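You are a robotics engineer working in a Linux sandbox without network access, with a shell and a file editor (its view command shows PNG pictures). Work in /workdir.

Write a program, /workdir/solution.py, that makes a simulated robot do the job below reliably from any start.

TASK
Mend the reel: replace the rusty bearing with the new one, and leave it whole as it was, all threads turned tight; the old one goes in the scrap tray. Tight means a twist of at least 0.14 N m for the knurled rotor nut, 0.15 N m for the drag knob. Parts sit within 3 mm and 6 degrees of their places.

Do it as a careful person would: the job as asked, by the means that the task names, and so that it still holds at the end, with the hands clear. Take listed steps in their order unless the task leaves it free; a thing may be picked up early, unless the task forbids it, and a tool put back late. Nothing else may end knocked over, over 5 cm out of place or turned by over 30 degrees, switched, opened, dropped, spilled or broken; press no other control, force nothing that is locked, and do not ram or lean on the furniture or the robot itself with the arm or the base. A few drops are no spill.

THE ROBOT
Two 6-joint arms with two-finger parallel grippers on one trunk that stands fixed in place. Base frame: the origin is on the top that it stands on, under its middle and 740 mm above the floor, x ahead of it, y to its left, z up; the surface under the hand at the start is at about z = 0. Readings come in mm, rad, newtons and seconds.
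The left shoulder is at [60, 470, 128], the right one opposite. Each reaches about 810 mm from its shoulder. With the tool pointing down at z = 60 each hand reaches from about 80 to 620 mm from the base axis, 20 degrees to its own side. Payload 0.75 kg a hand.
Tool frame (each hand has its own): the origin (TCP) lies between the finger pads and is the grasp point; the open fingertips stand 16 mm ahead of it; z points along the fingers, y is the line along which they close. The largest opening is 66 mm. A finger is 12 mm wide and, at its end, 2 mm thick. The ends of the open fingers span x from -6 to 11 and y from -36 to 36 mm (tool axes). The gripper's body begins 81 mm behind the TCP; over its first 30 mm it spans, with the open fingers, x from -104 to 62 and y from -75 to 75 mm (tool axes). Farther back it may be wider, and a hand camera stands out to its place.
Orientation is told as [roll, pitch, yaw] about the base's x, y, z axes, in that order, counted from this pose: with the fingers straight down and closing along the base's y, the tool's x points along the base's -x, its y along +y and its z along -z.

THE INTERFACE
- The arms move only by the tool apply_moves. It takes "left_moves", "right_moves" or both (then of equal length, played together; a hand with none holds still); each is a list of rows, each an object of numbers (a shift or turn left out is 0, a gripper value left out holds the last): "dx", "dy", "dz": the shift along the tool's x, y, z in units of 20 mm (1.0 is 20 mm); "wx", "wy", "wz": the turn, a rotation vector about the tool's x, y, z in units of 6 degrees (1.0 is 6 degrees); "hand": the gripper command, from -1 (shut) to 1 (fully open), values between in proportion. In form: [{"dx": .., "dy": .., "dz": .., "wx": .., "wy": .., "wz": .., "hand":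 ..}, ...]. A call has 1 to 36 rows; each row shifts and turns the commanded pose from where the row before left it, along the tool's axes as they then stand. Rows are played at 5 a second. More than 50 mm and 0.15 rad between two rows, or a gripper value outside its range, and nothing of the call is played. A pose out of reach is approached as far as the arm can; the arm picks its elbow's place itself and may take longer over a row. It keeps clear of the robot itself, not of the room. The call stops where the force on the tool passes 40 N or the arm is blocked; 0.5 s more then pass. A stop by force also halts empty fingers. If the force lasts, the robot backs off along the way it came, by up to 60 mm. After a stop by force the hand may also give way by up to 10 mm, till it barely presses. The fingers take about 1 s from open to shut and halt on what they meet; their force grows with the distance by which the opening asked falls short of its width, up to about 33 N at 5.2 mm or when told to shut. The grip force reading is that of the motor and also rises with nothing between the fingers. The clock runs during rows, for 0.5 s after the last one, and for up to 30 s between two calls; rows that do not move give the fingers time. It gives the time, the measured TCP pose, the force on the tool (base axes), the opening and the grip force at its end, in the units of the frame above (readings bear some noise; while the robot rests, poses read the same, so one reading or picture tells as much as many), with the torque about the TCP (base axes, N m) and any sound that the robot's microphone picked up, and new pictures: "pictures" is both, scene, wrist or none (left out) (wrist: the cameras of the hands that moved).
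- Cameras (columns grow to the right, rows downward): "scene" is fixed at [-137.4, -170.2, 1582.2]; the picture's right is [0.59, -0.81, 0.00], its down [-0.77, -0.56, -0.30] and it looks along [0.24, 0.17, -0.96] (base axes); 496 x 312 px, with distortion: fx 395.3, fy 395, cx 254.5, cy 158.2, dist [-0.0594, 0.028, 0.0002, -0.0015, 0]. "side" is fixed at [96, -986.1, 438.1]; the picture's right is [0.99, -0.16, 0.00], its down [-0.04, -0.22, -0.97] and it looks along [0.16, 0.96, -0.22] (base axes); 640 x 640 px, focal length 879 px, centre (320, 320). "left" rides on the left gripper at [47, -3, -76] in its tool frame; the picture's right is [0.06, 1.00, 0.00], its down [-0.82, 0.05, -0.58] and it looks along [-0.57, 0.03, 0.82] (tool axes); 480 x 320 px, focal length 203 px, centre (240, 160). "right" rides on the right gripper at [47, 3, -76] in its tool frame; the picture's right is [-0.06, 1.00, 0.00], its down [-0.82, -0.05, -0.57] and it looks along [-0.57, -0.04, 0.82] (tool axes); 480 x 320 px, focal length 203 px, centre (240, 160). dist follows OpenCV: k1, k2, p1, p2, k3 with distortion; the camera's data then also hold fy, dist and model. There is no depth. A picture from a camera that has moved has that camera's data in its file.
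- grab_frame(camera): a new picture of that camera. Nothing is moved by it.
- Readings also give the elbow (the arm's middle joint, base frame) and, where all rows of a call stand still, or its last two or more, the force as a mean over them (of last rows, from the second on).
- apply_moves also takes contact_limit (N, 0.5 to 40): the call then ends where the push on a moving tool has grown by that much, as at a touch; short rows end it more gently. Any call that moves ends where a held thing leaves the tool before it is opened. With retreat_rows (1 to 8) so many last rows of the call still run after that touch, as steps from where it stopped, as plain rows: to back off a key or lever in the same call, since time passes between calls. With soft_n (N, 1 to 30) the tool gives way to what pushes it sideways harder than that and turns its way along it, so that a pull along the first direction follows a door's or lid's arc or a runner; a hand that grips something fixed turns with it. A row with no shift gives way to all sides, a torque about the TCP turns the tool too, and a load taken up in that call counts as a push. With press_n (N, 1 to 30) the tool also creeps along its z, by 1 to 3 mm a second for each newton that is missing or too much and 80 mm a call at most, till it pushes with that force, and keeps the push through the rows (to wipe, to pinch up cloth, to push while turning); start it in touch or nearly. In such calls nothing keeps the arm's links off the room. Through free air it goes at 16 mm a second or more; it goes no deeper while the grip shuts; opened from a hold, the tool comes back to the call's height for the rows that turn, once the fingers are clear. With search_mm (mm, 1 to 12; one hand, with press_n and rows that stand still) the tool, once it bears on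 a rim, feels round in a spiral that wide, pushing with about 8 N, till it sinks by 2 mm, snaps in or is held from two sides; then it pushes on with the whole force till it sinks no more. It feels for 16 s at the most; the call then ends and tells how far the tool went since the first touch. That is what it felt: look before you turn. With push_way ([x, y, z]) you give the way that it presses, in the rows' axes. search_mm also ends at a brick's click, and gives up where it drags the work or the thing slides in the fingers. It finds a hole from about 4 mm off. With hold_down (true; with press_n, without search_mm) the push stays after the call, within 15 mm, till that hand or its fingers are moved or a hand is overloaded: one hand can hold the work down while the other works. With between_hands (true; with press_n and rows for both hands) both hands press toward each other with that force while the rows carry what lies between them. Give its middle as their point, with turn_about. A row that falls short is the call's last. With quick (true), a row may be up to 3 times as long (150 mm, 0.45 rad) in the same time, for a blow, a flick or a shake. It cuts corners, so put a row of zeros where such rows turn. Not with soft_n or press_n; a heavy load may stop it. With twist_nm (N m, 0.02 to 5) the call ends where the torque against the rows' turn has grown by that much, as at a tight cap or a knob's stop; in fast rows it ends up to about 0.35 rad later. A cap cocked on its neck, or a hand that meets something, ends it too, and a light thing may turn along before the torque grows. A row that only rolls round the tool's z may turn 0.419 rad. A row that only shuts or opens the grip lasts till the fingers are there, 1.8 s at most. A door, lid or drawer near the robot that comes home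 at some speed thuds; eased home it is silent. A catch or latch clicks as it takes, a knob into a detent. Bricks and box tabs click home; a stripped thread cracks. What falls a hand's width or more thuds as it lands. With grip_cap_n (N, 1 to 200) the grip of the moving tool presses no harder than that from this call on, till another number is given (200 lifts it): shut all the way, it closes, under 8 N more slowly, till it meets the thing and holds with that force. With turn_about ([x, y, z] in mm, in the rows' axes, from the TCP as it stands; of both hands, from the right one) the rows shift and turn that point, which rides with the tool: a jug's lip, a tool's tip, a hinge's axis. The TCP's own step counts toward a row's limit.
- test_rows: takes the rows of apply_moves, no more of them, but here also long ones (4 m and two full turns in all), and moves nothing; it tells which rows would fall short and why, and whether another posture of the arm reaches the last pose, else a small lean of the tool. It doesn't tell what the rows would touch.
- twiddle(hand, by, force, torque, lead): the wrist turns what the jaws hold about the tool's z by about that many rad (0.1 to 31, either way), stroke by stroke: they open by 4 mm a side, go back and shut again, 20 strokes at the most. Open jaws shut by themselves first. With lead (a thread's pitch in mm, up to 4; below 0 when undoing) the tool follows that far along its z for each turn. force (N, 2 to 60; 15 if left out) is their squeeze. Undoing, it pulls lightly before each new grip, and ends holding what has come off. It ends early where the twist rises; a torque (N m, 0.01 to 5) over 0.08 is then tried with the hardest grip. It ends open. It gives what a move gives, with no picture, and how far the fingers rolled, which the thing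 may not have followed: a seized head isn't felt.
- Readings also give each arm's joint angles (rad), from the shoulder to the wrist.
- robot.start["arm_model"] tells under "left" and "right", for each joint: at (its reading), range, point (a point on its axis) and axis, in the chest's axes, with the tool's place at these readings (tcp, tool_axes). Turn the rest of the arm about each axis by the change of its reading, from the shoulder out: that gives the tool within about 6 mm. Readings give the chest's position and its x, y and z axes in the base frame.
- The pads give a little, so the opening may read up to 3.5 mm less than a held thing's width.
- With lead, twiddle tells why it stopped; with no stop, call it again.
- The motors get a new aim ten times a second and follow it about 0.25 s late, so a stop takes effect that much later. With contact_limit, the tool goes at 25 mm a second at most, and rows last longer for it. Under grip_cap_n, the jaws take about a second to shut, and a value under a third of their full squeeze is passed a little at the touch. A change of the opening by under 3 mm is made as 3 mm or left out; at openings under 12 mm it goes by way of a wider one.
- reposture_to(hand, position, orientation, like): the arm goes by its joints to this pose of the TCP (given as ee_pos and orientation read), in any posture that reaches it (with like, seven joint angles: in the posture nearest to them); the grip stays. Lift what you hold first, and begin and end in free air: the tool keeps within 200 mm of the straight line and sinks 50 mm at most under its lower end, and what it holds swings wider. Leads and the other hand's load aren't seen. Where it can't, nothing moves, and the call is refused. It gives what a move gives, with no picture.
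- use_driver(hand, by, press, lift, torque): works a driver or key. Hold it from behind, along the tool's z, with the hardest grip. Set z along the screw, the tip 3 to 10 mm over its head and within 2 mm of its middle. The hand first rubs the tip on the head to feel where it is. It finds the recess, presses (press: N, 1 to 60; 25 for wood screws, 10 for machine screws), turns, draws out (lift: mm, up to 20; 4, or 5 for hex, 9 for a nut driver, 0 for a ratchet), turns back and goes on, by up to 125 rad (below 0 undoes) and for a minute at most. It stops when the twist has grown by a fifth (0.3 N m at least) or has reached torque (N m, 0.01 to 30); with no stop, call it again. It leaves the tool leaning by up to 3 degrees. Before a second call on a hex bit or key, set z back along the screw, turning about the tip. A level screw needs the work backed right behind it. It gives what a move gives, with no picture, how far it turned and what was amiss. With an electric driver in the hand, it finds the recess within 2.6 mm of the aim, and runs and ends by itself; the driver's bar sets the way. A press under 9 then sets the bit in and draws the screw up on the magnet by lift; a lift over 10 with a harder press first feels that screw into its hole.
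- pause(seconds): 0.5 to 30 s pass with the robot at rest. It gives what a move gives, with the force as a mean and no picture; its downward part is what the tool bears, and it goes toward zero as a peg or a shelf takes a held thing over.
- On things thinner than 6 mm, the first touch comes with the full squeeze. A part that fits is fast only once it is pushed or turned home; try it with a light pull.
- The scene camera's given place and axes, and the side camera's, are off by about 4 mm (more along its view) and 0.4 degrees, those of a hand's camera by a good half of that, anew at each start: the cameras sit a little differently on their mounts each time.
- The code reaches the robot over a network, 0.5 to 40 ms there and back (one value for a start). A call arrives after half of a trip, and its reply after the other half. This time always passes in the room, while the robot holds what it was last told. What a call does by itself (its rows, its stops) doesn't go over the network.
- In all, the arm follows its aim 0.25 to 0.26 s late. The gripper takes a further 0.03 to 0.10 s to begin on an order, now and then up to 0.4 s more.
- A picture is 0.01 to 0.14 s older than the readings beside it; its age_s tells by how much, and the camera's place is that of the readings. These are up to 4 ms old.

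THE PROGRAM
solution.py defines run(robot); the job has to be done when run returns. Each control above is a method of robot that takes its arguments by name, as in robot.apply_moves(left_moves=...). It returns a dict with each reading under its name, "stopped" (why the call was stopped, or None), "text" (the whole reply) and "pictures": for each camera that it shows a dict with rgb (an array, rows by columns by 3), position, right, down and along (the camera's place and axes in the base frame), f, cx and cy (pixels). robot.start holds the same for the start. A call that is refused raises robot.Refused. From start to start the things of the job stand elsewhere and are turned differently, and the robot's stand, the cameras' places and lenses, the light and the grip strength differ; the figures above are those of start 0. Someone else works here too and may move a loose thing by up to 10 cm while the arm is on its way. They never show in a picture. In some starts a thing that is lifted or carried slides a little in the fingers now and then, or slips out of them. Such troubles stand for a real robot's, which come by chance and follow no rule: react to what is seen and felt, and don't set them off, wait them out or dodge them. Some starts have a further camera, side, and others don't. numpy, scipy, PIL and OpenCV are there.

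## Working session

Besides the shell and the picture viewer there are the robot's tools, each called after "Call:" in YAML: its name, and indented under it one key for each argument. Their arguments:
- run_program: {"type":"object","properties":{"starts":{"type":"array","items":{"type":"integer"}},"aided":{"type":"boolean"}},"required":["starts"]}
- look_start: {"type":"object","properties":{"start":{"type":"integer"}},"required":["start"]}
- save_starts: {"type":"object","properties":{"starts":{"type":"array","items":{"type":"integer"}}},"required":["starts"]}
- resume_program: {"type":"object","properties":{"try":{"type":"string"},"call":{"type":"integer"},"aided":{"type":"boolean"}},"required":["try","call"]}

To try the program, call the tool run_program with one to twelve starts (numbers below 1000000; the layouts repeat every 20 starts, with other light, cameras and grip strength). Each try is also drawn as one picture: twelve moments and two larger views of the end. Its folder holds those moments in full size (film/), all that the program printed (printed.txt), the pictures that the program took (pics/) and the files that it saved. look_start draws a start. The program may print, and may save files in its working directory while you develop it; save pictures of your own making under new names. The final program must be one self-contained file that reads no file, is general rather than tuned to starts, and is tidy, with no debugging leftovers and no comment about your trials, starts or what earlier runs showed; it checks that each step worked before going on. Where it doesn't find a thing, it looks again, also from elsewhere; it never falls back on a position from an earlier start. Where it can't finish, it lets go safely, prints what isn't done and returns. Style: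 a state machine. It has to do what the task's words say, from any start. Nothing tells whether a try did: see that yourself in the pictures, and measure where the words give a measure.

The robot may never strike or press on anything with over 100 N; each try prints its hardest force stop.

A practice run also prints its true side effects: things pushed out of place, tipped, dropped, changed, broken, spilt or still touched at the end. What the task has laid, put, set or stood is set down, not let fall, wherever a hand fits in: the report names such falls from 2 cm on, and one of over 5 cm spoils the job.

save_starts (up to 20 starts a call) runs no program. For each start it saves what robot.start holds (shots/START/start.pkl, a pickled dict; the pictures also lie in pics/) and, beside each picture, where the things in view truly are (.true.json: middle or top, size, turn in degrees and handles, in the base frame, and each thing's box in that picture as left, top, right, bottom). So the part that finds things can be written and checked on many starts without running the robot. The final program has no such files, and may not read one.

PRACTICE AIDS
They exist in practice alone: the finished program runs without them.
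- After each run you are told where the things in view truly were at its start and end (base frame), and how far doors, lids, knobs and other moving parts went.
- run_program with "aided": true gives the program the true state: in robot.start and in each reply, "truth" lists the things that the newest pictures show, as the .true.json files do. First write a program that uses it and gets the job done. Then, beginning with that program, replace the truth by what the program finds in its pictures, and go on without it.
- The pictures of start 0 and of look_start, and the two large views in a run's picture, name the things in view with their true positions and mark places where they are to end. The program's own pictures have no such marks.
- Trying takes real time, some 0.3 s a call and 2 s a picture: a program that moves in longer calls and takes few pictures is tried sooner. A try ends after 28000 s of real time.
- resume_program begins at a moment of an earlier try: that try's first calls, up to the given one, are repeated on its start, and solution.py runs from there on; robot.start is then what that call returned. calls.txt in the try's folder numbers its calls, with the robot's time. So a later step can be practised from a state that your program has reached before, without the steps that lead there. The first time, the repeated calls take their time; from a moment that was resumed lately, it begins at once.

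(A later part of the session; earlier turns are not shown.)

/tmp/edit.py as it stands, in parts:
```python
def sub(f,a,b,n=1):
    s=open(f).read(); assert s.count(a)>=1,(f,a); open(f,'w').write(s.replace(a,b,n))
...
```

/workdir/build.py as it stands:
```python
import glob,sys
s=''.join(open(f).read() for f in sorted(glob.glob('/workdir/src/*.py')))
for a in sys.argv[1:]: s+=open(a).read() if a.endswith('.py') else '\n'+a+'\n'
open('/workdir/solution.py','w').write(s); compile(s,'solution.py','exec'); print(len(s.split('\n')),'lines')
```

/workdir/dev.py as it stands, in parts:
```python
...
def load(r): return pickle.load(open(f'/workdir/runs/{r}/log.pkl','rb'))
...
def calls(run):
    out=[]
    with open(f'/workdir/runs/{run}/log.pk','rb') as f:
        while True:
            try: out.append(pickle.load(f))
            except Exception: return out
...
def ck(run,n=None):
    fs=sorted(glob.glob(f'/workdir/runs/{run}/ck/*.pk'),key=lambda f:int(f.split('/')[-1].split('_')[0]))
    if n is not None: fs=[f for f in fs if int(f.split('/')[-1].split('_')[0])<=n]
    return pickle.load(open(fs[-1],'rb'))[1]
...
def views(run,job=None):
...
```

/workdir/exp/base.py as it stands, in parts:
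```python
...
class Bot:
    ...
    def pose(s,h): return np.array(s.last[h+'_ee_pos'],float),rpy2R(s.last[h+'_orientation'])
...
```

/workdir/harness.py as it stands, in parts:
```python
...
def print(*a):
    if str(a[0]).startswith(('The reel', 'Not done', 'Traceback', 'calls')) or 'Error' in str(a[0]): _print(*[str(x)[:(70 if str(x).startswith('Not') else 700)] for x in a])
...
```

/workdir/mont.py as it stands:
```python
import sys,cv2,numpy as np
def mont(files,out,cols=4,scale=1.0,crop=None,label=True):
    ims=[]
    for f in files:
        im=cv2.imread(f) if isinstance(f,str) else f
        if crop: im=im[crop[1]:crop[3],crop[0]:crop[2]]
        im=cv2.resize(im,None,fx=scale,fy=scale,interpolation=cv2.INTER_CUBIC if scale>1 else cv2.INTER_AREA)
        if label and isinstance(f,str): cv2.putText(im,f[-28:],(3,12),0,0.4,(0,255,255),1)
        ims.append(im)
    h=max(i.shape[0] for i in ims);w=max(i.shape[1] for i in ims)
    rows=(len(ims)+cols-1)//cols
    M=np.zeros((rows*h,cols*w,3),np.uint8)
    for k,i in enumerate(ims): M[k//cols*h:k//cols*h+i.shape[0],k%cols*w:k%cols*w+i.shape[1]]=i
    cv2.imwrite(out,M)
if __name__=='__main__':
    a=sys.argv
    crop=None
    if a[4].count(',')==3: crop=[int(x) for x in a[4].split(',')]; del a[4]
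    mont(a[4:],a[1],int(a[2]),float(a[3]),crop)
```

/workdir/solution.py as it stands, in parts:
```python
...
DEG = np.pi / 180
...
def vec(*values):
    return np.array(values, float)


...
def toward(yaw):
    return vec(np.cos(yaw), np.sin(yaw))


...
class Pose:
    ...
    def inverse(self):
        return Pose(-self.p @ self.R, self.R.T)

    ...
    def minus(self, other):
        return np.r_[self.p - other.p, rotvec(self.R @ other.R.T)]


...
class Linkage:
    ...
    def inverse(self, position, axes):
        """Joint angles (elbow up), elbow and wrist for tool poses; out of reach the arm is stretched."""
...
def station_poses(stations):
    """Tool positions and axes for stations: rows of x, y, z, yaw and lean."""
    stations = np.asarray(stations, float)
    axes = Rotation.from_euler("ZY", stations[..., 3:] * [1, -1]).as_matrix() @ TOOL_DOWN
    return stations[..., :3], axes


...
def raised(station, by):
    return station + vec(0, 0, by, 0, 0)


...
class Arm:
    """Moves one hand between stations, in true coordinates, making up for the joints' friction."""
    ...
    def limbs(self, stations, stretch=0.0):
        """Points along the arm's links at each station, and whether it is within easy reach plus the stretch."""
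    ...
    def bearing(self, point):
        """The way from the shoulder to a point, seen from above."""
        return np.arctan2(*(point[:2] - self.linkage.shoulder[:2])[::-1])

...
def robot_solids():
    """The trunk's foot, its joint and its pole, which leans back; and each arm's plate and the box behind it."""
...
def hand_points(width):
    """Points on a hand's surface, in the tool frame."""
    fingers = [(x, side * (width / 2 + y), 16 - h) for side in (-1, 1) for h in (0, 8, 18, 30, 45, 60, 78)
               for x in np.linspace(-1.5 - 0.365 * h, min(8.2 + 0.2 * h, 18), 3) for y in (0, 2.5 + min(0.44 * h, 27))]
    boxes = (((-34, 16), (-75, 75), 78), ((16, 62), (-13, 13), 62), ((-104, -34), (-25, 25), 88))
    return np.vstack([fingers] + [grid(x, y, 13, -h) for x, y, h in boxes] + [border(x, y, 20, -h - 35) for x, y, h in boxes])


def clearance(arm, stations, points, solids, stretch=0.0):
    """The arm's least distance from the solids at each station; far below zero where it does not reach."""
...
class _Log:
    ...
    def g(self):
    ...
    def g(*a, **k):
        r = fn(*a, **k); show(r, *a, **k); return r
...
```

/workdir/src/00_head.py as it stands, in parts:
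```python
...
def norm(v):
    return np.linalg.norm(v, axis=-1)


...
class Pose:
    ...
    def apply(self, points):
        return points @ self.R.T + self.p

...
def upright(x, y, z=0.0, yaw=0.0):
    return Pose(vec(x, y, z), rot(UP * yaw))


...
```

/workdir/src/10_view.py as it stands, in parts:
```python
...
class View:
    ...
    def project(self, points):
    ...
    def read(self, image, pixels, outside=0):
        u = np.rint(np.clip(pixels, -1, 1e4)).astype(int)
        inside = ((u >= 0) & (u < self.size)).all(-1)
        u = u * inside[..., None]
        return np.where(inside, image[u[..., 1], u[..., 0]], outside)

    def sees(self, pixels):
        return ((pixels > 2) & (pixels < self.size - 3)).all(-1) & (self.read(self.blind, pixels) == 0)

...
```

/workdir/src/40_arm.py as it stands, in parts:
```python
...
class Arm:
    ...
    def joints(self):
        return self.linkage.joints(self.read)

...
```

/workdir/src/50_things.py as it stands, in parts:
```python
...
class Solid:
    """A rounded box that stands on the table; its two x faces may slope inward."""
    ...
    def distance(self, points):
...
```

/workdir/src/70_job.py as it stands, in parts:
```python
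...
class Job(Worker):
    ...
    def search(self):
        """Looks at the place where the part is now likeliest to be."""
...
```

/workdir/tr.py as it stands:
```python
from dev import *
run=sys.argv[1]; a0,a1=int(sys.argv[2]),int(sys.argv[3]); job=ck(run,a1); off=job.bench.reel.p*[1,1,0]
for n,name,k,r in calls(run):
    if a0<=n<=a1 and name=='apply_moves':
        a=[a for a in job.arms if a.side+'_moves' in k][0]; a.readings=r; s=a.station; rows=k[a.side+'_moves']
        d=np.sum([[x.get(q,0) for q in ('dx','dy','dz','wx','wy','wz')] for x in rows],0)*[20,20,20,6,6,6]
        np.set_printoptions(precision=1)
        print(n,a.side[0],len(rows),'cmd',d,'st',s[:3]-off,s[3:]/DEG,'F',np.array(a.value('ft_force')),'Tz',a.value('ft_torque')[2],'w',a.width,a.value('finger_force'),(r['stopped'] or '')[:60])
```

```bash
cd /workdir; python tr.py 025_start54 479 485; python tr.py 025_start42 189 194;  python tr.py 025_start42 202 203; python tr.py 025_start49 423 425; python - <<'E'
from dev import *
for run,ns in (('025_start54',(478,484,485)),('025_start42',(188,194,203)),('025_start49',(422,425)),('025_start56',(185,192))):
    job=ck(run,ns[0]); a=job.main
    for n,name,k,r in calls(run):
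        if n in ns:
            a.readings=r; print(run,n,np.array(r['left_joint angles']),a.joints,[l for l in r['text'].split('\n') if not l.startswith(('left', 'right', 'chest', 't:', 'taken', 'truth'))])
print(a.linkage.low,a.linkage.high)
E
cat src/30_kin.py
```

```text
479 l 1 cmd [ 0.1 -6.2 -3.4  0.8 -0.3  0.5] st [-55.6 174.5  61.9] [ 66.3 -40.1] F [-3.7  0.1 -0.6] Tz 0.08 w 54.9 0.0 
480 l 1 cmd [ 2.6  5.3  1.2 -0.  -0.1  0.5] st [-57.6 173.4  61.7] [ 65.9 -40.2] F [ 4.6  0.3 -2.3] Tz -0.04 w 54.9 0.1 
481 l 1 cmd [-5.1  1.8  7.1 -1.   0.3 -0.7] st [-58.7 172.7  56.6] [ 65.9 -40. ] F [0.4 0.3 3. ] Tz -0.07 w 54.9 0.1 
482 l 1 cmd [-4.2 -0.3  2.8  0.2 -0.  -0.3] st [-58.3 172.4  52. ] [ 66.3 -40. ] F [1.1 1.2 1.9] Tz -0.06 w 54.9 0.0 
483 l 1 cmd [-3.3  0.3  3.6 -0.1 -0.   0.1] st [-58.1 172.9  48. ] [ 66.1 -40. ] F [0.9 0.2 2.4] Tz -0.06 w 54.9 0.2 
484 l 1 cmd [-3.4  0.2  3.7 -0.  -0.   0. ] st [-58.4 173.9  43.3] [ 65.9 -40. ] F [-0.2 -0.7  2.5] Tz -0.07 w 54.9 0.1 
485 l 1 cmd [-3.3  0.1  3.8  0.  -0.  -0. ] st [-58.5 173.8  43. ] [ 66. -40.] F [ 0.5 -1.2  2.7] Tz -0.07 w 54.9 0.1 
189 l 1 cmd [-1.3 -1.4 -9.9  0.8  1.7 -0.5] st [-339.1  201.    73.6] [ 0.8 40.3] F [-0.5  0.6 -3.2] Tz -0.05 w 65.9 0.0 
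190 l 1 cmd [ 5.2  2.9 13.1 -0.5 -1.6  1.1] st [-340.1  201.4   69.6] [ 0.5 40. ] F [-1.6 -0.8  2. ] Tz 0.0 w 65.9 0.1 
191 l 1 cmd [ 2.7 -0.7  4.5 -0.3  0.  -0.5] st [-339.9  201.6   64.7] [ 0.3 39.9] F [-1.4  0.1  1.2] Tz -0.02 w 65.9 0.0 
192 l 1 cmd [ 3.3  0.1  3.8 -0.  -0.  -0. ] st [-339.4  201.1   59.8] [ 0.3 39.9] F [-1.6 -0.4  2.7] Tz 0.08 w 65.9 0.0 
193 l 1 cmd [ 4.1  1.2  3.1  0.2 -0.   0.3] st [-339.8  200.8   56.8] [ 0.2 40. ] F [-0.5 -0.3  3.6] Tz 0.01 w 65.9 0.0 
194 l 1 cmd [ 3.5  0.3  4.1 -0.  -0.  -0. ] st [-339.8  200.8   56.5] [ 0.3 40. ] F [-0.5 -2.1  2.4] Tz 0.1 w 65.9 0.0 
202 l 1 cmd [ 0.6  0.5  0.6 -0.3 -0.   0.3] st [-322.8  197.3   84.2] [-29.2 -40.1] F [-0.9 -1.3  0.4] Tz 0.02 w 65.9 0.2 
203 l 1 cmd [ 2.6  0.1 -3.4  0.  -0.  -0. ] st [-323.2  199.6   85.3] [-29.  -40.7] F [ 0.4 -1.9 -2. ] Tz 0.04 w 65.9 0.0 
423 l 1 cmd [ 4.1 -0.9 -4.9  1.   0.8  0.2] st [-150.2  136.9   51.6] [ 84.2 -32.9] F [ 2.3 -3.  -1.4] Tz -0.1 w 43.0 0.0 
424 l 1 cmd [-6.9  0.4  8.1 -0.8 -0.8 -0.6] st [-149.8  136.5   51.3] [ 84.  -33.5] F [0.1 0.2 2.6] Tz -0.09 w 43.0 0.1 
425 l 1 cmd [-1.8  1.1  4.  -0.2  0.   0.2] st [-149.8  136.5   50.5] [ 84.2 -33.5] F [0.9 0.4 2.8] Tz -0.08 w 43.0 0.0 
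025_start54 478 [ 0.16 -0.28  0.    2.65  0.77  1.09  0.79] [-0.16 -0.28  2.65 -0.77  1.09 -0.79] []
025_start54 484 [ 0.16 -0.2   0.    2.68  0.81  1.02  0.71] [-0.16 -0.21  2.68 -0.81  1.02 -0.71] []
025_start54 485 [ 0.16 -0.2   0.    2.68  0.81  1.02  0.71] [-0.16 -0.21  2.68 -0.81  1.02 -0.71] []
025_start42 188 [ 2.73  0.05  0.    2.26 -0.31  1.53  2.83] [-2.73  0.05  2.26  0.31  1.53 -2.83] []
025_start42 194 [ 2.73  0.09  0.    2.27 -0.31  1.47  2.84] [-2.73  0.09  2.27  0.31  1.47 -2.84] []
025_start42 203 [ 1.66 -0.32  0.    2.61  0.6   1.33  0.81] [-1.65 -0.32  2.61 -0.6   1.33 -0.81] []
025_start49 422 [ 0.88 -0.35  0.    2.71  0.86  0.56  1.65] [-0.88 -0.36  2.71 -0.85  0.56 -1.65] []
025_start49 425 [ 0.88 -0.36  0.    2.72  0.88  0.54  1.63] [-0.88 -0.36  2.72 -0.88  0.54 -1.63] []
025_start56 185 [ 2.79 -0.29  0.    2.35  0.03  1.05  1.43] [-2.79 -0.29  2.35 -0.03  1.05 -1.43] []
025_start56 192 [ 2.79 -0.29  0.    2.35  0.03  1.05  1.43] [-2.79 -0.29  2.35 -0.03  1.06 -1.43] []
[-3.05 -1.82  0.03 -3.05 -1.83 -3.05] [3.05 1.22 3.11 3.05 2.2  3.05]


# ---------------------------------------------------------------- kinematics

class Linkage:
    """An arm's six joints: waist, shoulder, elbow, forearm roll, wrist pitch and wrist roll."""

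    AXES = np.eye(3)[[2, 1, 1, 2, 1, 2]]

    def __init__(self, model, chest):
        used = [i for i, (low, high) in enumerate(model["range"]) if high > low]
        axes, points, angles = (np.array(model[key], float)[used] for key in ("axis", "point", "at"))
        straight, places = Pose(np.array(chest, float)), []
        for axis, point, angle in zip(axes, points, angles):
            places.append(straight.apply(point))
            back = rot(-angle * axis / norm(axis))
            straight = straight @ Pose(point - back @ point, back)
        self.shoulder = places[1]
        self.upper = (places[2] - places[1]) * [1, 0, 1]
        self.fore = norm(places[4] - places[2])
        self.hand = norm(straight.apply(np.array(model["tcp"], float)) - places[4])
        self.span = norm(self.upper) + self.fore - 14
        self.low, self.high = np.array(model["range"], float)[used].T

    def forward(self, joints):
        """The tool's pose, and its twist for a turn of each joint."""
        pose, axes, points = Pose(self.shoulder), [], []
        links = (0 * UP, self.upper, 0 * UP, self.fore * UP, 0 * UP, self.hand * UP)
        for axis, angle, link in zip(self.AXES, joints, links):
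            axes.append(pose.R @ axis)
            points.append(pose.p)
            turn = rot(axis * angle)
            pose = pose @ Pose(turn @ link, turn)
        return pose, np.c_[np.cross(axes, pose.p - points), axes].T

    def inverse(self, position, axes):
        """Joint angles (elbow up), elbow and wrist for tool poses; out of reach the arm is stretched."""
        wrist = position - self.hand * axes[..., 2]
        x, y, z = np.moveaxis(wrist - self.shoulder, -1, 0)
        out, upper = np.hypot(x, y), norm(self.upper)
        far = np.clip(np.hypot(out, z), 10, upper + self.fore - 1e-6)
        waist = np.arctan2(y, x)
        rise = np.arctan2(out, z) - np.arccos((upper ** 2 + far ** 2 - self.fore ** 2) / (2 * upper * far))
        slope = rise + np.pi - np.arccos((upper ** 2 + self.fore ** 2 - far ** 2) / (2 * upper * self.fore))
        shoulder = rise - np.arctan2(self.upper[0], self.upper[2])
        forearm = Rotation.from_euler("ZY", np.stack([waist, slope], -1)).as_matrix()
        m = np.swapaxes(forearm, -1, -2) @ axes
        joints = np.stack([waist, shoulder, slope - shoulder, np.arctan2(m[..., 1, 2], m[..., 0, 2]),
                           np.arccos(np.clip(m[..., 2, 2], -1, 1)), np.arctan2(m[..., 2, 1], -m[..., 2, 0])], -1)
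        return joints, wrist - self.fore * forearm[..., 2], wrist

    def joints(self, pose):
        return self.inverse(pose.p, pose.R)[0]
```

```bash
cd /workdir; cat > exp/h4.py <<'E'
import pickle
def run(robot):
    arms=[Arm(robot,s,robot.start) for s in ('left','right')]; rng=np.random.default_rng(1); out=[]
    for a in arms: a.calibration.reading=lambda p:p
    def row(p,q):
        t=(p.inverse()@q).minus(Pose(np.zeros(3))); return dict(zip(("dx","dy","dz","wx","wy","wz"),np.r_[t[:3]/20,t[3:]/(6*DEG)].tolist()))
    while len(out)<900:
        a=arms[rng.random()<.25]; sh=a.linkage.shoulder; mast=rng.random()<.35
        if mast: xy=rng.uniform(55,170)*toward(rng.uniform(-3.1,3.1))
        else: xy=sh[:2]+rng.uniform(120,300)*toward(np.sign(-sh[1])*rng.uniform(-1,3))
        b=a.bearing(xy); g=vec(*xy,rng.choice([22,22,50,100,170]),b+rng.uniform(-2.8,2.8),rng.choice([0,0,0,25,-25,40,-40])*DEG)
        if not a.limbs(g[None])[1][0]: continue
        if clearance(a,g[None],hand_points(66),robot_solids())[0]<-8: continue
        s=a.station; hi=vec(*sh[:2]+330*toward(b),300,b,0); mid=vec(*sh[:2]+330*toward((b+a.bearing(s))/2),300,(b+s[3])/2,0)
        way=[mid,hi,vec(*hi[:3],g[3],0),np.r_[(hi[:2]+g[:2])/2,220,g[3:]],raised(g,65),raised(g,30),g]
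        P=[a.read]+[Pose(*station_poses(w)) for w in way]
        try: r=robot.test_rows(**{a.side+'_moves':[row(p,q) for p,q in zip(P,P[1:])]})
        except robot.Refused as e: out.append((a.side,g,'refused '+str(e))); continue
        out.append((a.side,g,r['text']))
    pickle.dump((robot.start['arm_model'],out),open('tests.pk','wb')); print(list(r), out[0][2][:300])
E
python build.py exp/h4.py; python - <<'E'
import runpy,pickle,os
os.chdir('/tmp/smoke')
class R:
    class Refused(Exception): pass
    start=pickle.load(open('/workdir/shots/0/start.pkl','rb'))
    def test_rows(s,**k): return {'text':'x'}
runpy.run_path('/workdir/solution.py')['run'](R())
E
```

```text
1983 lines
['text'] x
```

Call:
run_program:
  starts: [0]
  aided: true

```text
start 0: the program ran to its end; ended at 18 s after 900 calls; force stops 0; side effects: none; picture: runs/026_start0/film.png
truly, at the start (base frame, mm): new bearing middle [173.0, -117.0, 8.0], turned -44.0 degrees; reel rotor middle [300.0, 84.0, 120.0], turned -90.0 degrees; loaded spool middle [300.0, 100.0, 149.0], turned -90.0 degrees; drag pack middle [300.0, 100.0, 178.0], turned -90.0 degrees; drag knob middle [300.0, 100.0, 198.0], turned -90.0 degrees; scrap tray inside top [369.0, -74.0, 4.0], turned 19.0 degrees; scrap tray middle [369.0, -74.0, 15.0], turned 19.0 degrees
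truly, at the end (base frame, mm): new bearing middle [173.0, -117.0, 8.0], turned -44.0 degrees; reel rotor middle [300.0, 84.0, 120.0], turned -90.0 degrees; loaded spool middle [300.0, 100.0, 149.0], turned -90.0 degrees; drag pack middle [300.0, 100.0, 178.0], turned -90.0 degrees; drag knob middle [300.0, 100.0, 198.0], turned -90.0 degrees; scrap tray inside top [369.0, -74.0, 4.0], turned 19.0 degrees; scrap tray middle [369.0, -74.0, 15.0], turned 19.0 degrees
['stopped', 'text', 'every row is in reach', 'truth', 'pictures'] every row is in reach
```

```bash
cd /workdir; python - <<'E'
import pickle,re,collections
m,out=pickle.load(open('runs/026_start0/tests.pk','rb'))
c=collections.Counter(re.sub(r'[-\d.]+','N',t)[:330] for s,g,t in out)
for k,v in c.most_common(8): print(v,k)
E
```

```text
789 every row is in reach
26 left hand would fall short: row N (row N: the arm would meet the robot's body; short by N mm and N rad; no clear posture reaches the last pose from here; it does with the tool turned by [N, N, N] rad about the base axes)
15 left hand would fall short: row N, N (row N: the arm would meet the robot's body; short by N mm and N rad; no clear posture reaches the last pose from here; it does with the tool turned by [N, N, N] rad about the base axes)
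14 right hand would fall short: row N (row N: the arm would meet the robot's body; short by N mm and N rad; no clear posture reaches the last pose from here; it does with the tool turned by [N, N, N] rad about the base axes)
11 left hand would fall short: row N, N, N, N (row N: the arm would meet the robot's body; short by N mm and N rad; another posture of the arm reaches the last pose)
11 left hand would fall short: row N, N, N (row N: the arm would meet the robot's body; short by N mm and N rad; another posture of the arm reaches the last pose)
6 right hand would fall short: row N, N (row N: the arm would meet the robot's body; short by N mm and N rad; no clear posture reaches the last pose from here; it does with the tool turned by [N, N, N] rad about the base axes)
4 left hand would fall short: row N, N (row N: the arm would meet the robot's body; short by N mm and N rad; no clear posture reaches the last pose from here)
```

```bash
cd /workdir; cat > q1.py <<'E'
from dev import *
import re
m,out=pickle.load(open('runs/026_start0/tests.pk','rb'))
st=pickle.load(open('shots/0/start.pkl','rb')); A={s:Arm(None,s,st) for s in ('left','right')}
for a in A.values(): a.calibration.reading=lambda p:p
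D=[]
for s,g,t in out:
    bad=t.startswith(s); 
    if bad and ('7' not in t.split('(')[0] or 'another posture' in t): continue
    D.append((A[s],g,bad,t))
if __name__=='__main__':
  R=robot_solids()
  for bad_ in (True,):
    for a,g,bad,t in D:
        if not bad: continue
        P=Pose(*station_poses(g)).apply(hand_points(66)); sh=a.linkage.shoulder
        j=a.linkage.joints(Pose(*station_poses(g)))
        d=[round(float(x.distance(P).min())) for x in R]; l=a.limbs(g[None])[0][0]
        if norm(g[:2])<175: print('M',g[:3].round(),(g[3:]/DEG).round(),d[:3],[round(float(x.distance(l).min())) for x in R[:3]],re.search(r'by (\S+) mm',t).group(1))
E
python q1.py | head -70
```

```text
M [  4.  84. 100.] [-37.   0.] [30, 11, -5] [178, 135, 70] 87.0
M [-19. -94.  22.] [177.   0.] [-4, -5, -2] [107, 78, 73] 10.0
M [-13. 113.  22.] [-157.  -40.] [-1, 0, 9] [97, 88, 86] 14.0
M [-12. -76. 100.] [ 11. -25.] [30, 0, -7] [165, 121, 91] 32.0
M [ 66.  -8. 170.] [184.   0.] [100, 59, 5] [245, 197, 125] 18.0
M [30. 81. 22.] [-69.   0.] [-3, -3, 1] [103, 70, 77] 12.0
M [ -4. -56. 170.] [-255.    0.] [99, 53, -2] [245, 196, 73] 8.0
M [ 67.   0. 170.] [-187.    0.] [101, 60, 6] [245, 197, 125] 12.0
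M [122. -72. 170.] [-194.  -40.] [116, 66, -2] [215, 167, 71] 76.0
M [112.  34.  22.] [-226.  -25.] [-3, -4, 10] [101, 78, 100] 5.0
M [  49. -161.  170.] [-238.  -40.] [116, 66, 5] [218, 174, 56] 8.0
M [-5. 87. 22.] [ 49. -25.] [4, 20, 29] [118, 104, 117] 32.0
M [ 34. -49. 170.] [-88.  25.] [97, 50, -7] [233, 183, 87] 13.0
M [ 65. -19. 170.] [175.   0.] [101, 60, 7] [245, 198, 126] 10.0
M [-88. 125. 100.] [-80.   0.] [94, 85, 3] [203, 172, 103] 16.0
M [-52.  77.  22.] [-188.    0.] [-3, 10, 3] [106, 75, 55] 70.0
M [ 91. -43.  22.] [83.  0.] [-4, -5, 7] [109, 81, 104] 10.0
M [79. 13. 22.] [226.   0.] [-3, -4, 10] [101, 65, 85] 10.0
M [ 6. 70. 50.] [-257.  -40.] [1, 17, 35] [139, 126, 130] 4.0
M [ 90.  27. 170.] [ 8. 40.] [109, 73, 7] [214, 164, 31] 32.0
```

```bash
cd /workdir; cat > q2.py <<'E'
from q1 import *
R=robot_solids(); H=hand_points(66)
rows=[]
for a,g,bad,t in D:
    P=Pose(*station_poses(g)).apply(H); sh=a.linkage.shoulder; l=a.limbs(g[None])[0][0]
    d=[x.distance(P).min() for x in R]
    mast=min(d[:3]); base=min(d[3:])
    rows.append((a,g,bad,P,l,mast,base,float(re.search(r'by (\S+) mm',t).group(1)) if bad else 0))
for lo,hi in ((-10,0),(0,5),(5,10),(10,15),(15,25),(25,50)):
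    s=[r[2] for r in rows if lo<=r[5]<hi and r[6]>80]; print('mast gap',lo,hi,len(s),sum(s))
for a,g,bad,P,l,mast,base,short in rows:
    if bad and mast>40:
        sh=a.linkage.shoulder; j=a.linkage.joints(Pose(*station_poses(g)))
        q=P-[*sh[:2],0]; r=norm(q[:,:2]); i=r.argmin()
        print(a.side[0],(g[:3]-[*sh[:2],0]).round(),'roll %.0f lean %.0f'%((g[3]-a.bearing(g))/DEG,g[4]/DEG),'base %.0f'%base,'rmin %.0f z %.0f'%(r[i],q[i,2]),'lowz %.0f'%P[:,2].min(),'j',j[1:5],short)
E
python q2.py | cut -c1-130 | head -60
```

```text
mast gap -10 0 20 12
mast gap 0 5 20 3
mast gap 5 10 17 5
mast gap 10 15 7 0
mast gap 15 25 38 0
mast gap 25 50 58 0
l [  69. -102.   50.] roll -69 lean -40 base 7 rmin 78 z 83 lowz 37 j [-0.15  2.59  0.38  1.32] 16.0
r [-167.  115.   22.] roll -154 lean 0 base 6 rmin 102 z 110 lowz 6 j [-0.22  2.58  0.    0.79] 33.0
r [-145.  109.   50.] roll -134 lean 0 base 9 rmin 107 z 128 lowz 34 j [-0.39  2.6  -0.    0.93] 19.0
l [-172.  -65.  100.] roll 154 lean 40 base 22 rmin 153 z 234 lowz 82 j [0.01 2.19 0.17 1.63] 16.0
l [-175.  -89.  100.] roll -90 lean 40 base 30 rmin 123 z 182 lowz 82 j [-0.21  2.43 -0.58  1.39] 10.0
l [102. 133.  50.] roll 90 lean 0 base 27 rmin 93 z 163 lowz 34 j [-0.45  2.64  0.    0.95] 14.0
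l [116. -61.  50.] roll -63 lean -40 base 7 rmin 89 z 70 lowz 37 j [-0.1   2.55  0.36  1.33] 18.0
l [-224.  -89.   50.] roll -31 lean 0 base 4 rmin 183 z 112 lowz 34 j [-0.18  2.41  0.    0.91] 34.0
l [120. -26. 100.] roll -109 lean 40 base 52 rmin 74 z 149 lowz 82 j [-0.32  2.53 -0.38  1.54] 5.0
l [ -89. -130.   22.] roll 124 lean 25 base 15 rmin 106 z 107 lowz 4 j [-0.12  2.56  0.29  1.07] 14.0
r [188.  70.  22.] roll -126 lean -40 base 22 rmin 89 z 87 lowz 9 j [-0.16  2.77  0.99  0.87] 16.0
l [-211.  -33.   22.] roll 17 lean 0 base 4 rmin 150 z 84 lowz 6 j [-0.19  2.55  0.    0.78] 18.0
r [-192.   97.   22.] roll -18 lean 0 base 14 rmin 152 z 84 lowz 6 j [-0.19  2.54  0.    0.79] 29.0
l [ 95. 118.  50.] roll -112 lean 25 base 13 rmin 89 z 135 lowz 32 j [-0.27  2.58 -0.33  1.17] 4.0
r [ 75. 104.  50.] roll 145 lean 25 base 5 rmin 68 z 174 lowz 32 j [-0.25  2.57  0.16  1.24] 22.0
l [ -99. -106.   22.] roll 150 lean 40 base 4 rmin 113 z 156 lowz 4 j [0.11 2.42 0.19 1.3 ] 35.0
l [ -41. -123.  100.] roll -82 lean -25 base 50 rmin 64 z 177 lowz 85 j [-0.54  2.58  0.34  1.4 ] 5.0
r [163. -28.  22.] roll 97 lean 0 base 12 rmin 89 z 100 lowz 6 j [-0.36  2.7   0.    0.8 ] 33.0
r [  9. 143.  22.] roll 133 lean 25 base 5 rmin 90 z 146 lowz 4 j [-0.14  2.58  0.24  1.09] 23.0
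l [ -59. -123.  100.] roll -94 lean -40 base 41 rmin 68 z 170 lowz 87 j [-0.4   2.59  0.51  1.47] 4.0
l [ -49. -157.   50.] roll -107 lean 25 base 24 rmin 96 z 135 lowz 32 j [-0.25  2.56 -0.36  1.15] 4.0
r [123.  84.  22.] roll -96 lean 40 base -0 rmin 83 z 104 lowz 4 j [-0.04  2.62 -0.53  1.14] 6.0
r [173. -89.  22.] roll -124 lean -25 base 27 rmin 92 z 110 lowz 7 j [-0.29  2.73  0.66  0.75] 4.0
r [ 42. 135.  50.] roll 69 lean -25 base 5 rmin 88 z 97 lowz 35 j [-0.31  2.61 -0.33  1.18] 34.0
l [157.  68.  22.] roll -111 lean 0 base 17 rmin 89 z 100 lowz 6 j [-0.34  2.68  0.    0.8 ] 10.0
l [133. -65.  50.] roll -119 lean 40 base 10 rmin 106 z 99 lowz 32 j [-0.05  2.49 -0.36  1.34] 17.0
l [143. -14.  22.] roll 140 lean 25 base 9 rmin 85 z 146 lowz 4 j [-0.12  2.57  0.2   1.1 ] 17.0
l [-208. -117.   50.] roll 40 lean 25 base 20 rmin 143 z 146 lowz 32 j [-0.33  2.63  0.6   0.69] 5.0
r [-89. 146.  22.] roll 74 lean 0 base 16 rmin 95 z 100 lowz 6 j [-0.34  2.68  0.    0.8 ] 15.0
l [167.   3.  22.] roll -91 lean 0 base 15 rmin 93 z 135 lowz 6 j [-0.35  2.69  0.    0.8 ] 23.0
l [111.  69.  50.] roll -12 lean -25 base 12 rmin 99 z 132 lowz 35 j [-0.22  2.53  0.06  1.26] 17.0
l [  12. -132.   22.] roll -145 lean 25 base 2 rmin 72 z 146 lowz 4 j [-0.15  2.59 -0.17  1.11] 7.0
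r [-11. 154.  22.] roll 102 lean 25 base 6 rmin 84 z 107 lowz 4 j [-0.2   2.65  0.41  1.01] 27.0
l [-127. -115.   22.] roll 66 lean 0 base 17 rmin 97 z 100 lowz 6 j [-0.34  2.68  0.    0.8 ] 31.0
l [-151.  -85.  100.] roll -17 lean 0 base 24 rmin 111 z 162 lowz 84 j [-0.54  2.51  0.    1.17] 12.0
l [ -40. -148.   22.] roll -76 lean -25 base 3 rmin 92 z 99 lowz 7 j [-0.2   2.65  0.4   1.02] 37.0
r [-71. 100.  50.] roll -54 lean -40 base 7 rmin 84 z 43 lowz 37 j [-0.1   2.54  0.3   1.35] 25.0
r [-190.   81.  100.] roll 20 lean -25 base 25 rmin 174 z 182 lowz 85 j [-0.1   2.2  -0.11  1.47] 12.0
l [-160.  -25.  100.] roll -22 lean 0 base 24 rmin 100 z 162 lowz 84 j [-0.59  2.54 -0.    1.19] 14.0
l [-140.  -92.  100.] roll -13 lean -40 base 27 rmin 147 z 93 lowz 87 j [-0.03  2.23  0.08  1.64] 11.0
l [-174.  -84.   50.] roll 111 lean 0 base -5 rmin 111 z 128 lowz 34 j [-0.35  2.56  0.    0.92] 34.0
l [-113. -113.   22.] roll -101 lean 0 base 8 rmin 82 z 100 lowz 6 j [-0.38  2.72  0.    0.81] 25.0
r [167. -26.  22.] roll -72 lean 0 base 14 rmin 93 z 100 lowz 6 j [-0.35  2.69  0.    0.8 ] 31.0
l [ -67. -103.   22.] roll -24 lean -25 base -6 rmin 90 z 104 lowz 7 j [-0.16  2.61  0.11  1.12] 16.0
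l [-133. -112.   22.] roll 100 lean -40 base 11 rmin 96 z 92 lowz 9 j [-0.06  2.66 -0.7   1.06] 20.0
l [149. 107.  22.] roll -121 lean -40 base 11 rmin 83 z 87 lowz 9 j [-0.16  2.78  0.89  0.94] 22.0
l [ -52. -130.   22.] roll -98 lean 25 base -7 rmin 67 z 107 lowz 4 j [-0.26  2.7  -0.41  1.01] 19.0
r [-133.  142.   22.] roll 94 lean -25 base -0 rmin 119 z 99 lowz 7 j [-0.15  2.59 -0.52  0.92] 32.0
l [-113. -112.   50.] roll 79 lean -40 base 18 rmin 104 z 95 lowz 37 j [-0.1   2.54 -0.49  1.28] 24.0
l [-245.  -64.   50.] roll 115 lean 0 base 3 rmin 171 z 128 lowz 34 j [-0.14  2.37  0.    0.91] 9.0
l [ -82. -145.   50.] roll -67 lean 0 base 25 rmin 92 z 128 lowz 34 j [-0.45  2.64  0.    0.95] 17.0
l [ 137. -108.   50.] roll 78 lean 40 base 28 rmin 96 z 124 lowz 32 j [-0.19  2.64  0.66  1.16] 11.0
l [146. -98.  22.] roll -73 lean 25 base 15 rmin 93 z 86 lowz 4 j [-0.27  2.71 -0.57  0.87] 10.0
r [79. 93. 50.] roll 2 lean -25 base 11 rmin 92 z 132 lowz 35 j [-0.24  2.56 -0.01  1.27] 15.0
```

```bash
cd /workdir; cat > q3.py <<'E'
from q1 import *
H=hand_points(66)
def model(rc,top,rb,tb,dm):
    S=[Solid(upright(0, 0), radius=50+dm, top=55+dm), Solid(upright(0, 0), radius=34+dm, top=105+dm),Solid(upright(27, 0), radius=22+dm, top=600, slopes=(-0.36, 0.36))]
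    for y in (-470,470): S+=[Solid(upright(60, y), radius=105, top=30), Solid(upright(60, y), (-190, -60), (-35, 35), rb, tb),Solid(upright(60,y),radius=rc,top=top)]
    return S
PP=[Pose(*station_poses(g)).apply(H) for a,g,bad,t in D]; B=np.array([d[2] for d in D])
for p in ((100,200,35,85,5),(95,190,35,85,5),(105,190,35,90,5),(100,160,40,95,5),(110,150,40,95,6)):
    S=model(*p); G=np.array([min(s.distance(P).min() for s in S) for P in PP])
    print(p,[(lo,int(((G>=lo)&(G<hi)&B).sum()),int(((G>=lo)&(G<hi)).sum())) for lo,hi in ((-99,-10),(-10,0),(0,5),(5,9),(9,14),(14,25),(25,999))])
for run,n in (('025_start54',485),('025_start54',500),('025_start49',425),('025_start42',194),('025_start42',203),('025_start56',192)):
    a=ck(run,n).main; a.readings=[r for m,_,_,r in calls(run) if m==n][0]; P=a.read.apply(hand_points(a.width))
    print(run,n,[round(float(s.distance(P).min())) for s in model(100,200,35,85,5)[6:]],a.joints)
E
python q3.py
```

```text
(100, 200, 35, 85, 5) [(-99, 34, 52), (-10, 36, 73), (0, 8, 44), (5, 1, 18), (9, 0, 37), (14, 0, 81), (25, 0, 563)]
(95, 190, 35, 85, 5) [(-99, 27, 39), (-10, 39, 77), (0, 10, 33), (5, 2, 19), (9, 1, 35), (14, 0, 87), (25, 0, 578)]
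(105, 190, 35, 90, 5) [(-99, 46, 67), (-10, 27, 78), (0, 6, 38), (5, 0, 20), (9, 0, 34), (14, 0, 83), (25, 0, 548)]
(100, 160, 40, 95, 5) [(-99, 40, 55), (-10, 31, 73), (0, 7, 35), (5, 1, 14), (9, 0, 35), (14, 0, 80), (25, 0, 576)]
(110, 150, 40, 95, 6) [(-99, 57, 79), (-10, 20, 78), (0, 2, 29), (5, 0, 22), (9, 0, 32), (14, 0, 84), (25, 0, 544)]
025_start54 485 [38, 113, 4] [-0.16 -0.21  2.68 -0.81  1.02 -0.71]
025_start54 500 [42, 112, 4] [-0.19 -0.2   2.68 -0.82  1.01  2.42]
025_start49 425 [41, 105, 12] [-0.88 -0.36  2.72 -0.88  0.54 -1.63]
025_start42 194 [52, -5, 53] [-2.73  0.09  2.27  0.31  1.47 -2.84]
025_start42 203 [49, 1, -13] [-1.65 -0.32  2.61 -0.6   1.33 -0.81]
025_start56 192 [109, -8, 61] [-2.79 -0.29  2.35 -0.03  1.06 -1.43]
```

```bash
cd /workdir; cat > r1.py <<'E'
from dev import *
ims=[]
for run,n0,P in (('025_start40',334,(287,333,28)),('025_start46',329,(81,-190,36)),('024_start45',447,(26,86,26))):
    c=[]
    for n,a,v,r in views(run):
        if n<=n0: continue
        u=v.project(vec(*P)); d=norm(v.pose.p-P)
        t=[t for t in r.get('truth',[]) if t['name']=='reel rotor']
        if v.sees(u) and 50<u[0]<430 and 40<u[1]<280: c.append((d,n,v,u,t))
    c.sort(key=lambda x:x[0])
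    for d,n,v,u,t in c[:3]:
        k=int(203*85/d); im=cv2.getRectSubPix(np.uint8(v.rgb[...,::-1]),(2*k,2*k),tuple(map(float,u))); ims.append(cv2.resize(im,(400,400),interpolation=cv2.INTER_CUBIC))
    print(run,[ (x['centre'],x['yaw'],x['tilt'],x.get('size')) for q in c for x in q[4]][:1])
    while len(ims)%3: ims.append(0*ims[0])
cv2.imwrite('v/a.jpg',np.vstack([np.hstack(ims[i:i+3]) for i in range(0,len(ims),3)]))
E
python r1.py
```

```text
025_start40 [([287.0, 333.0, 28.0], -6.0, 61, [88.0, 104.0, 60.0])]
025_start46 [([81.0, -190.0, 36.0], -160.0, 118, [88.0, 104.0, 60.0])]
024_start45 [([26.0, 86.0, 26.0], -87.0, 59, [88.0, 104.0, 60.0])]
```

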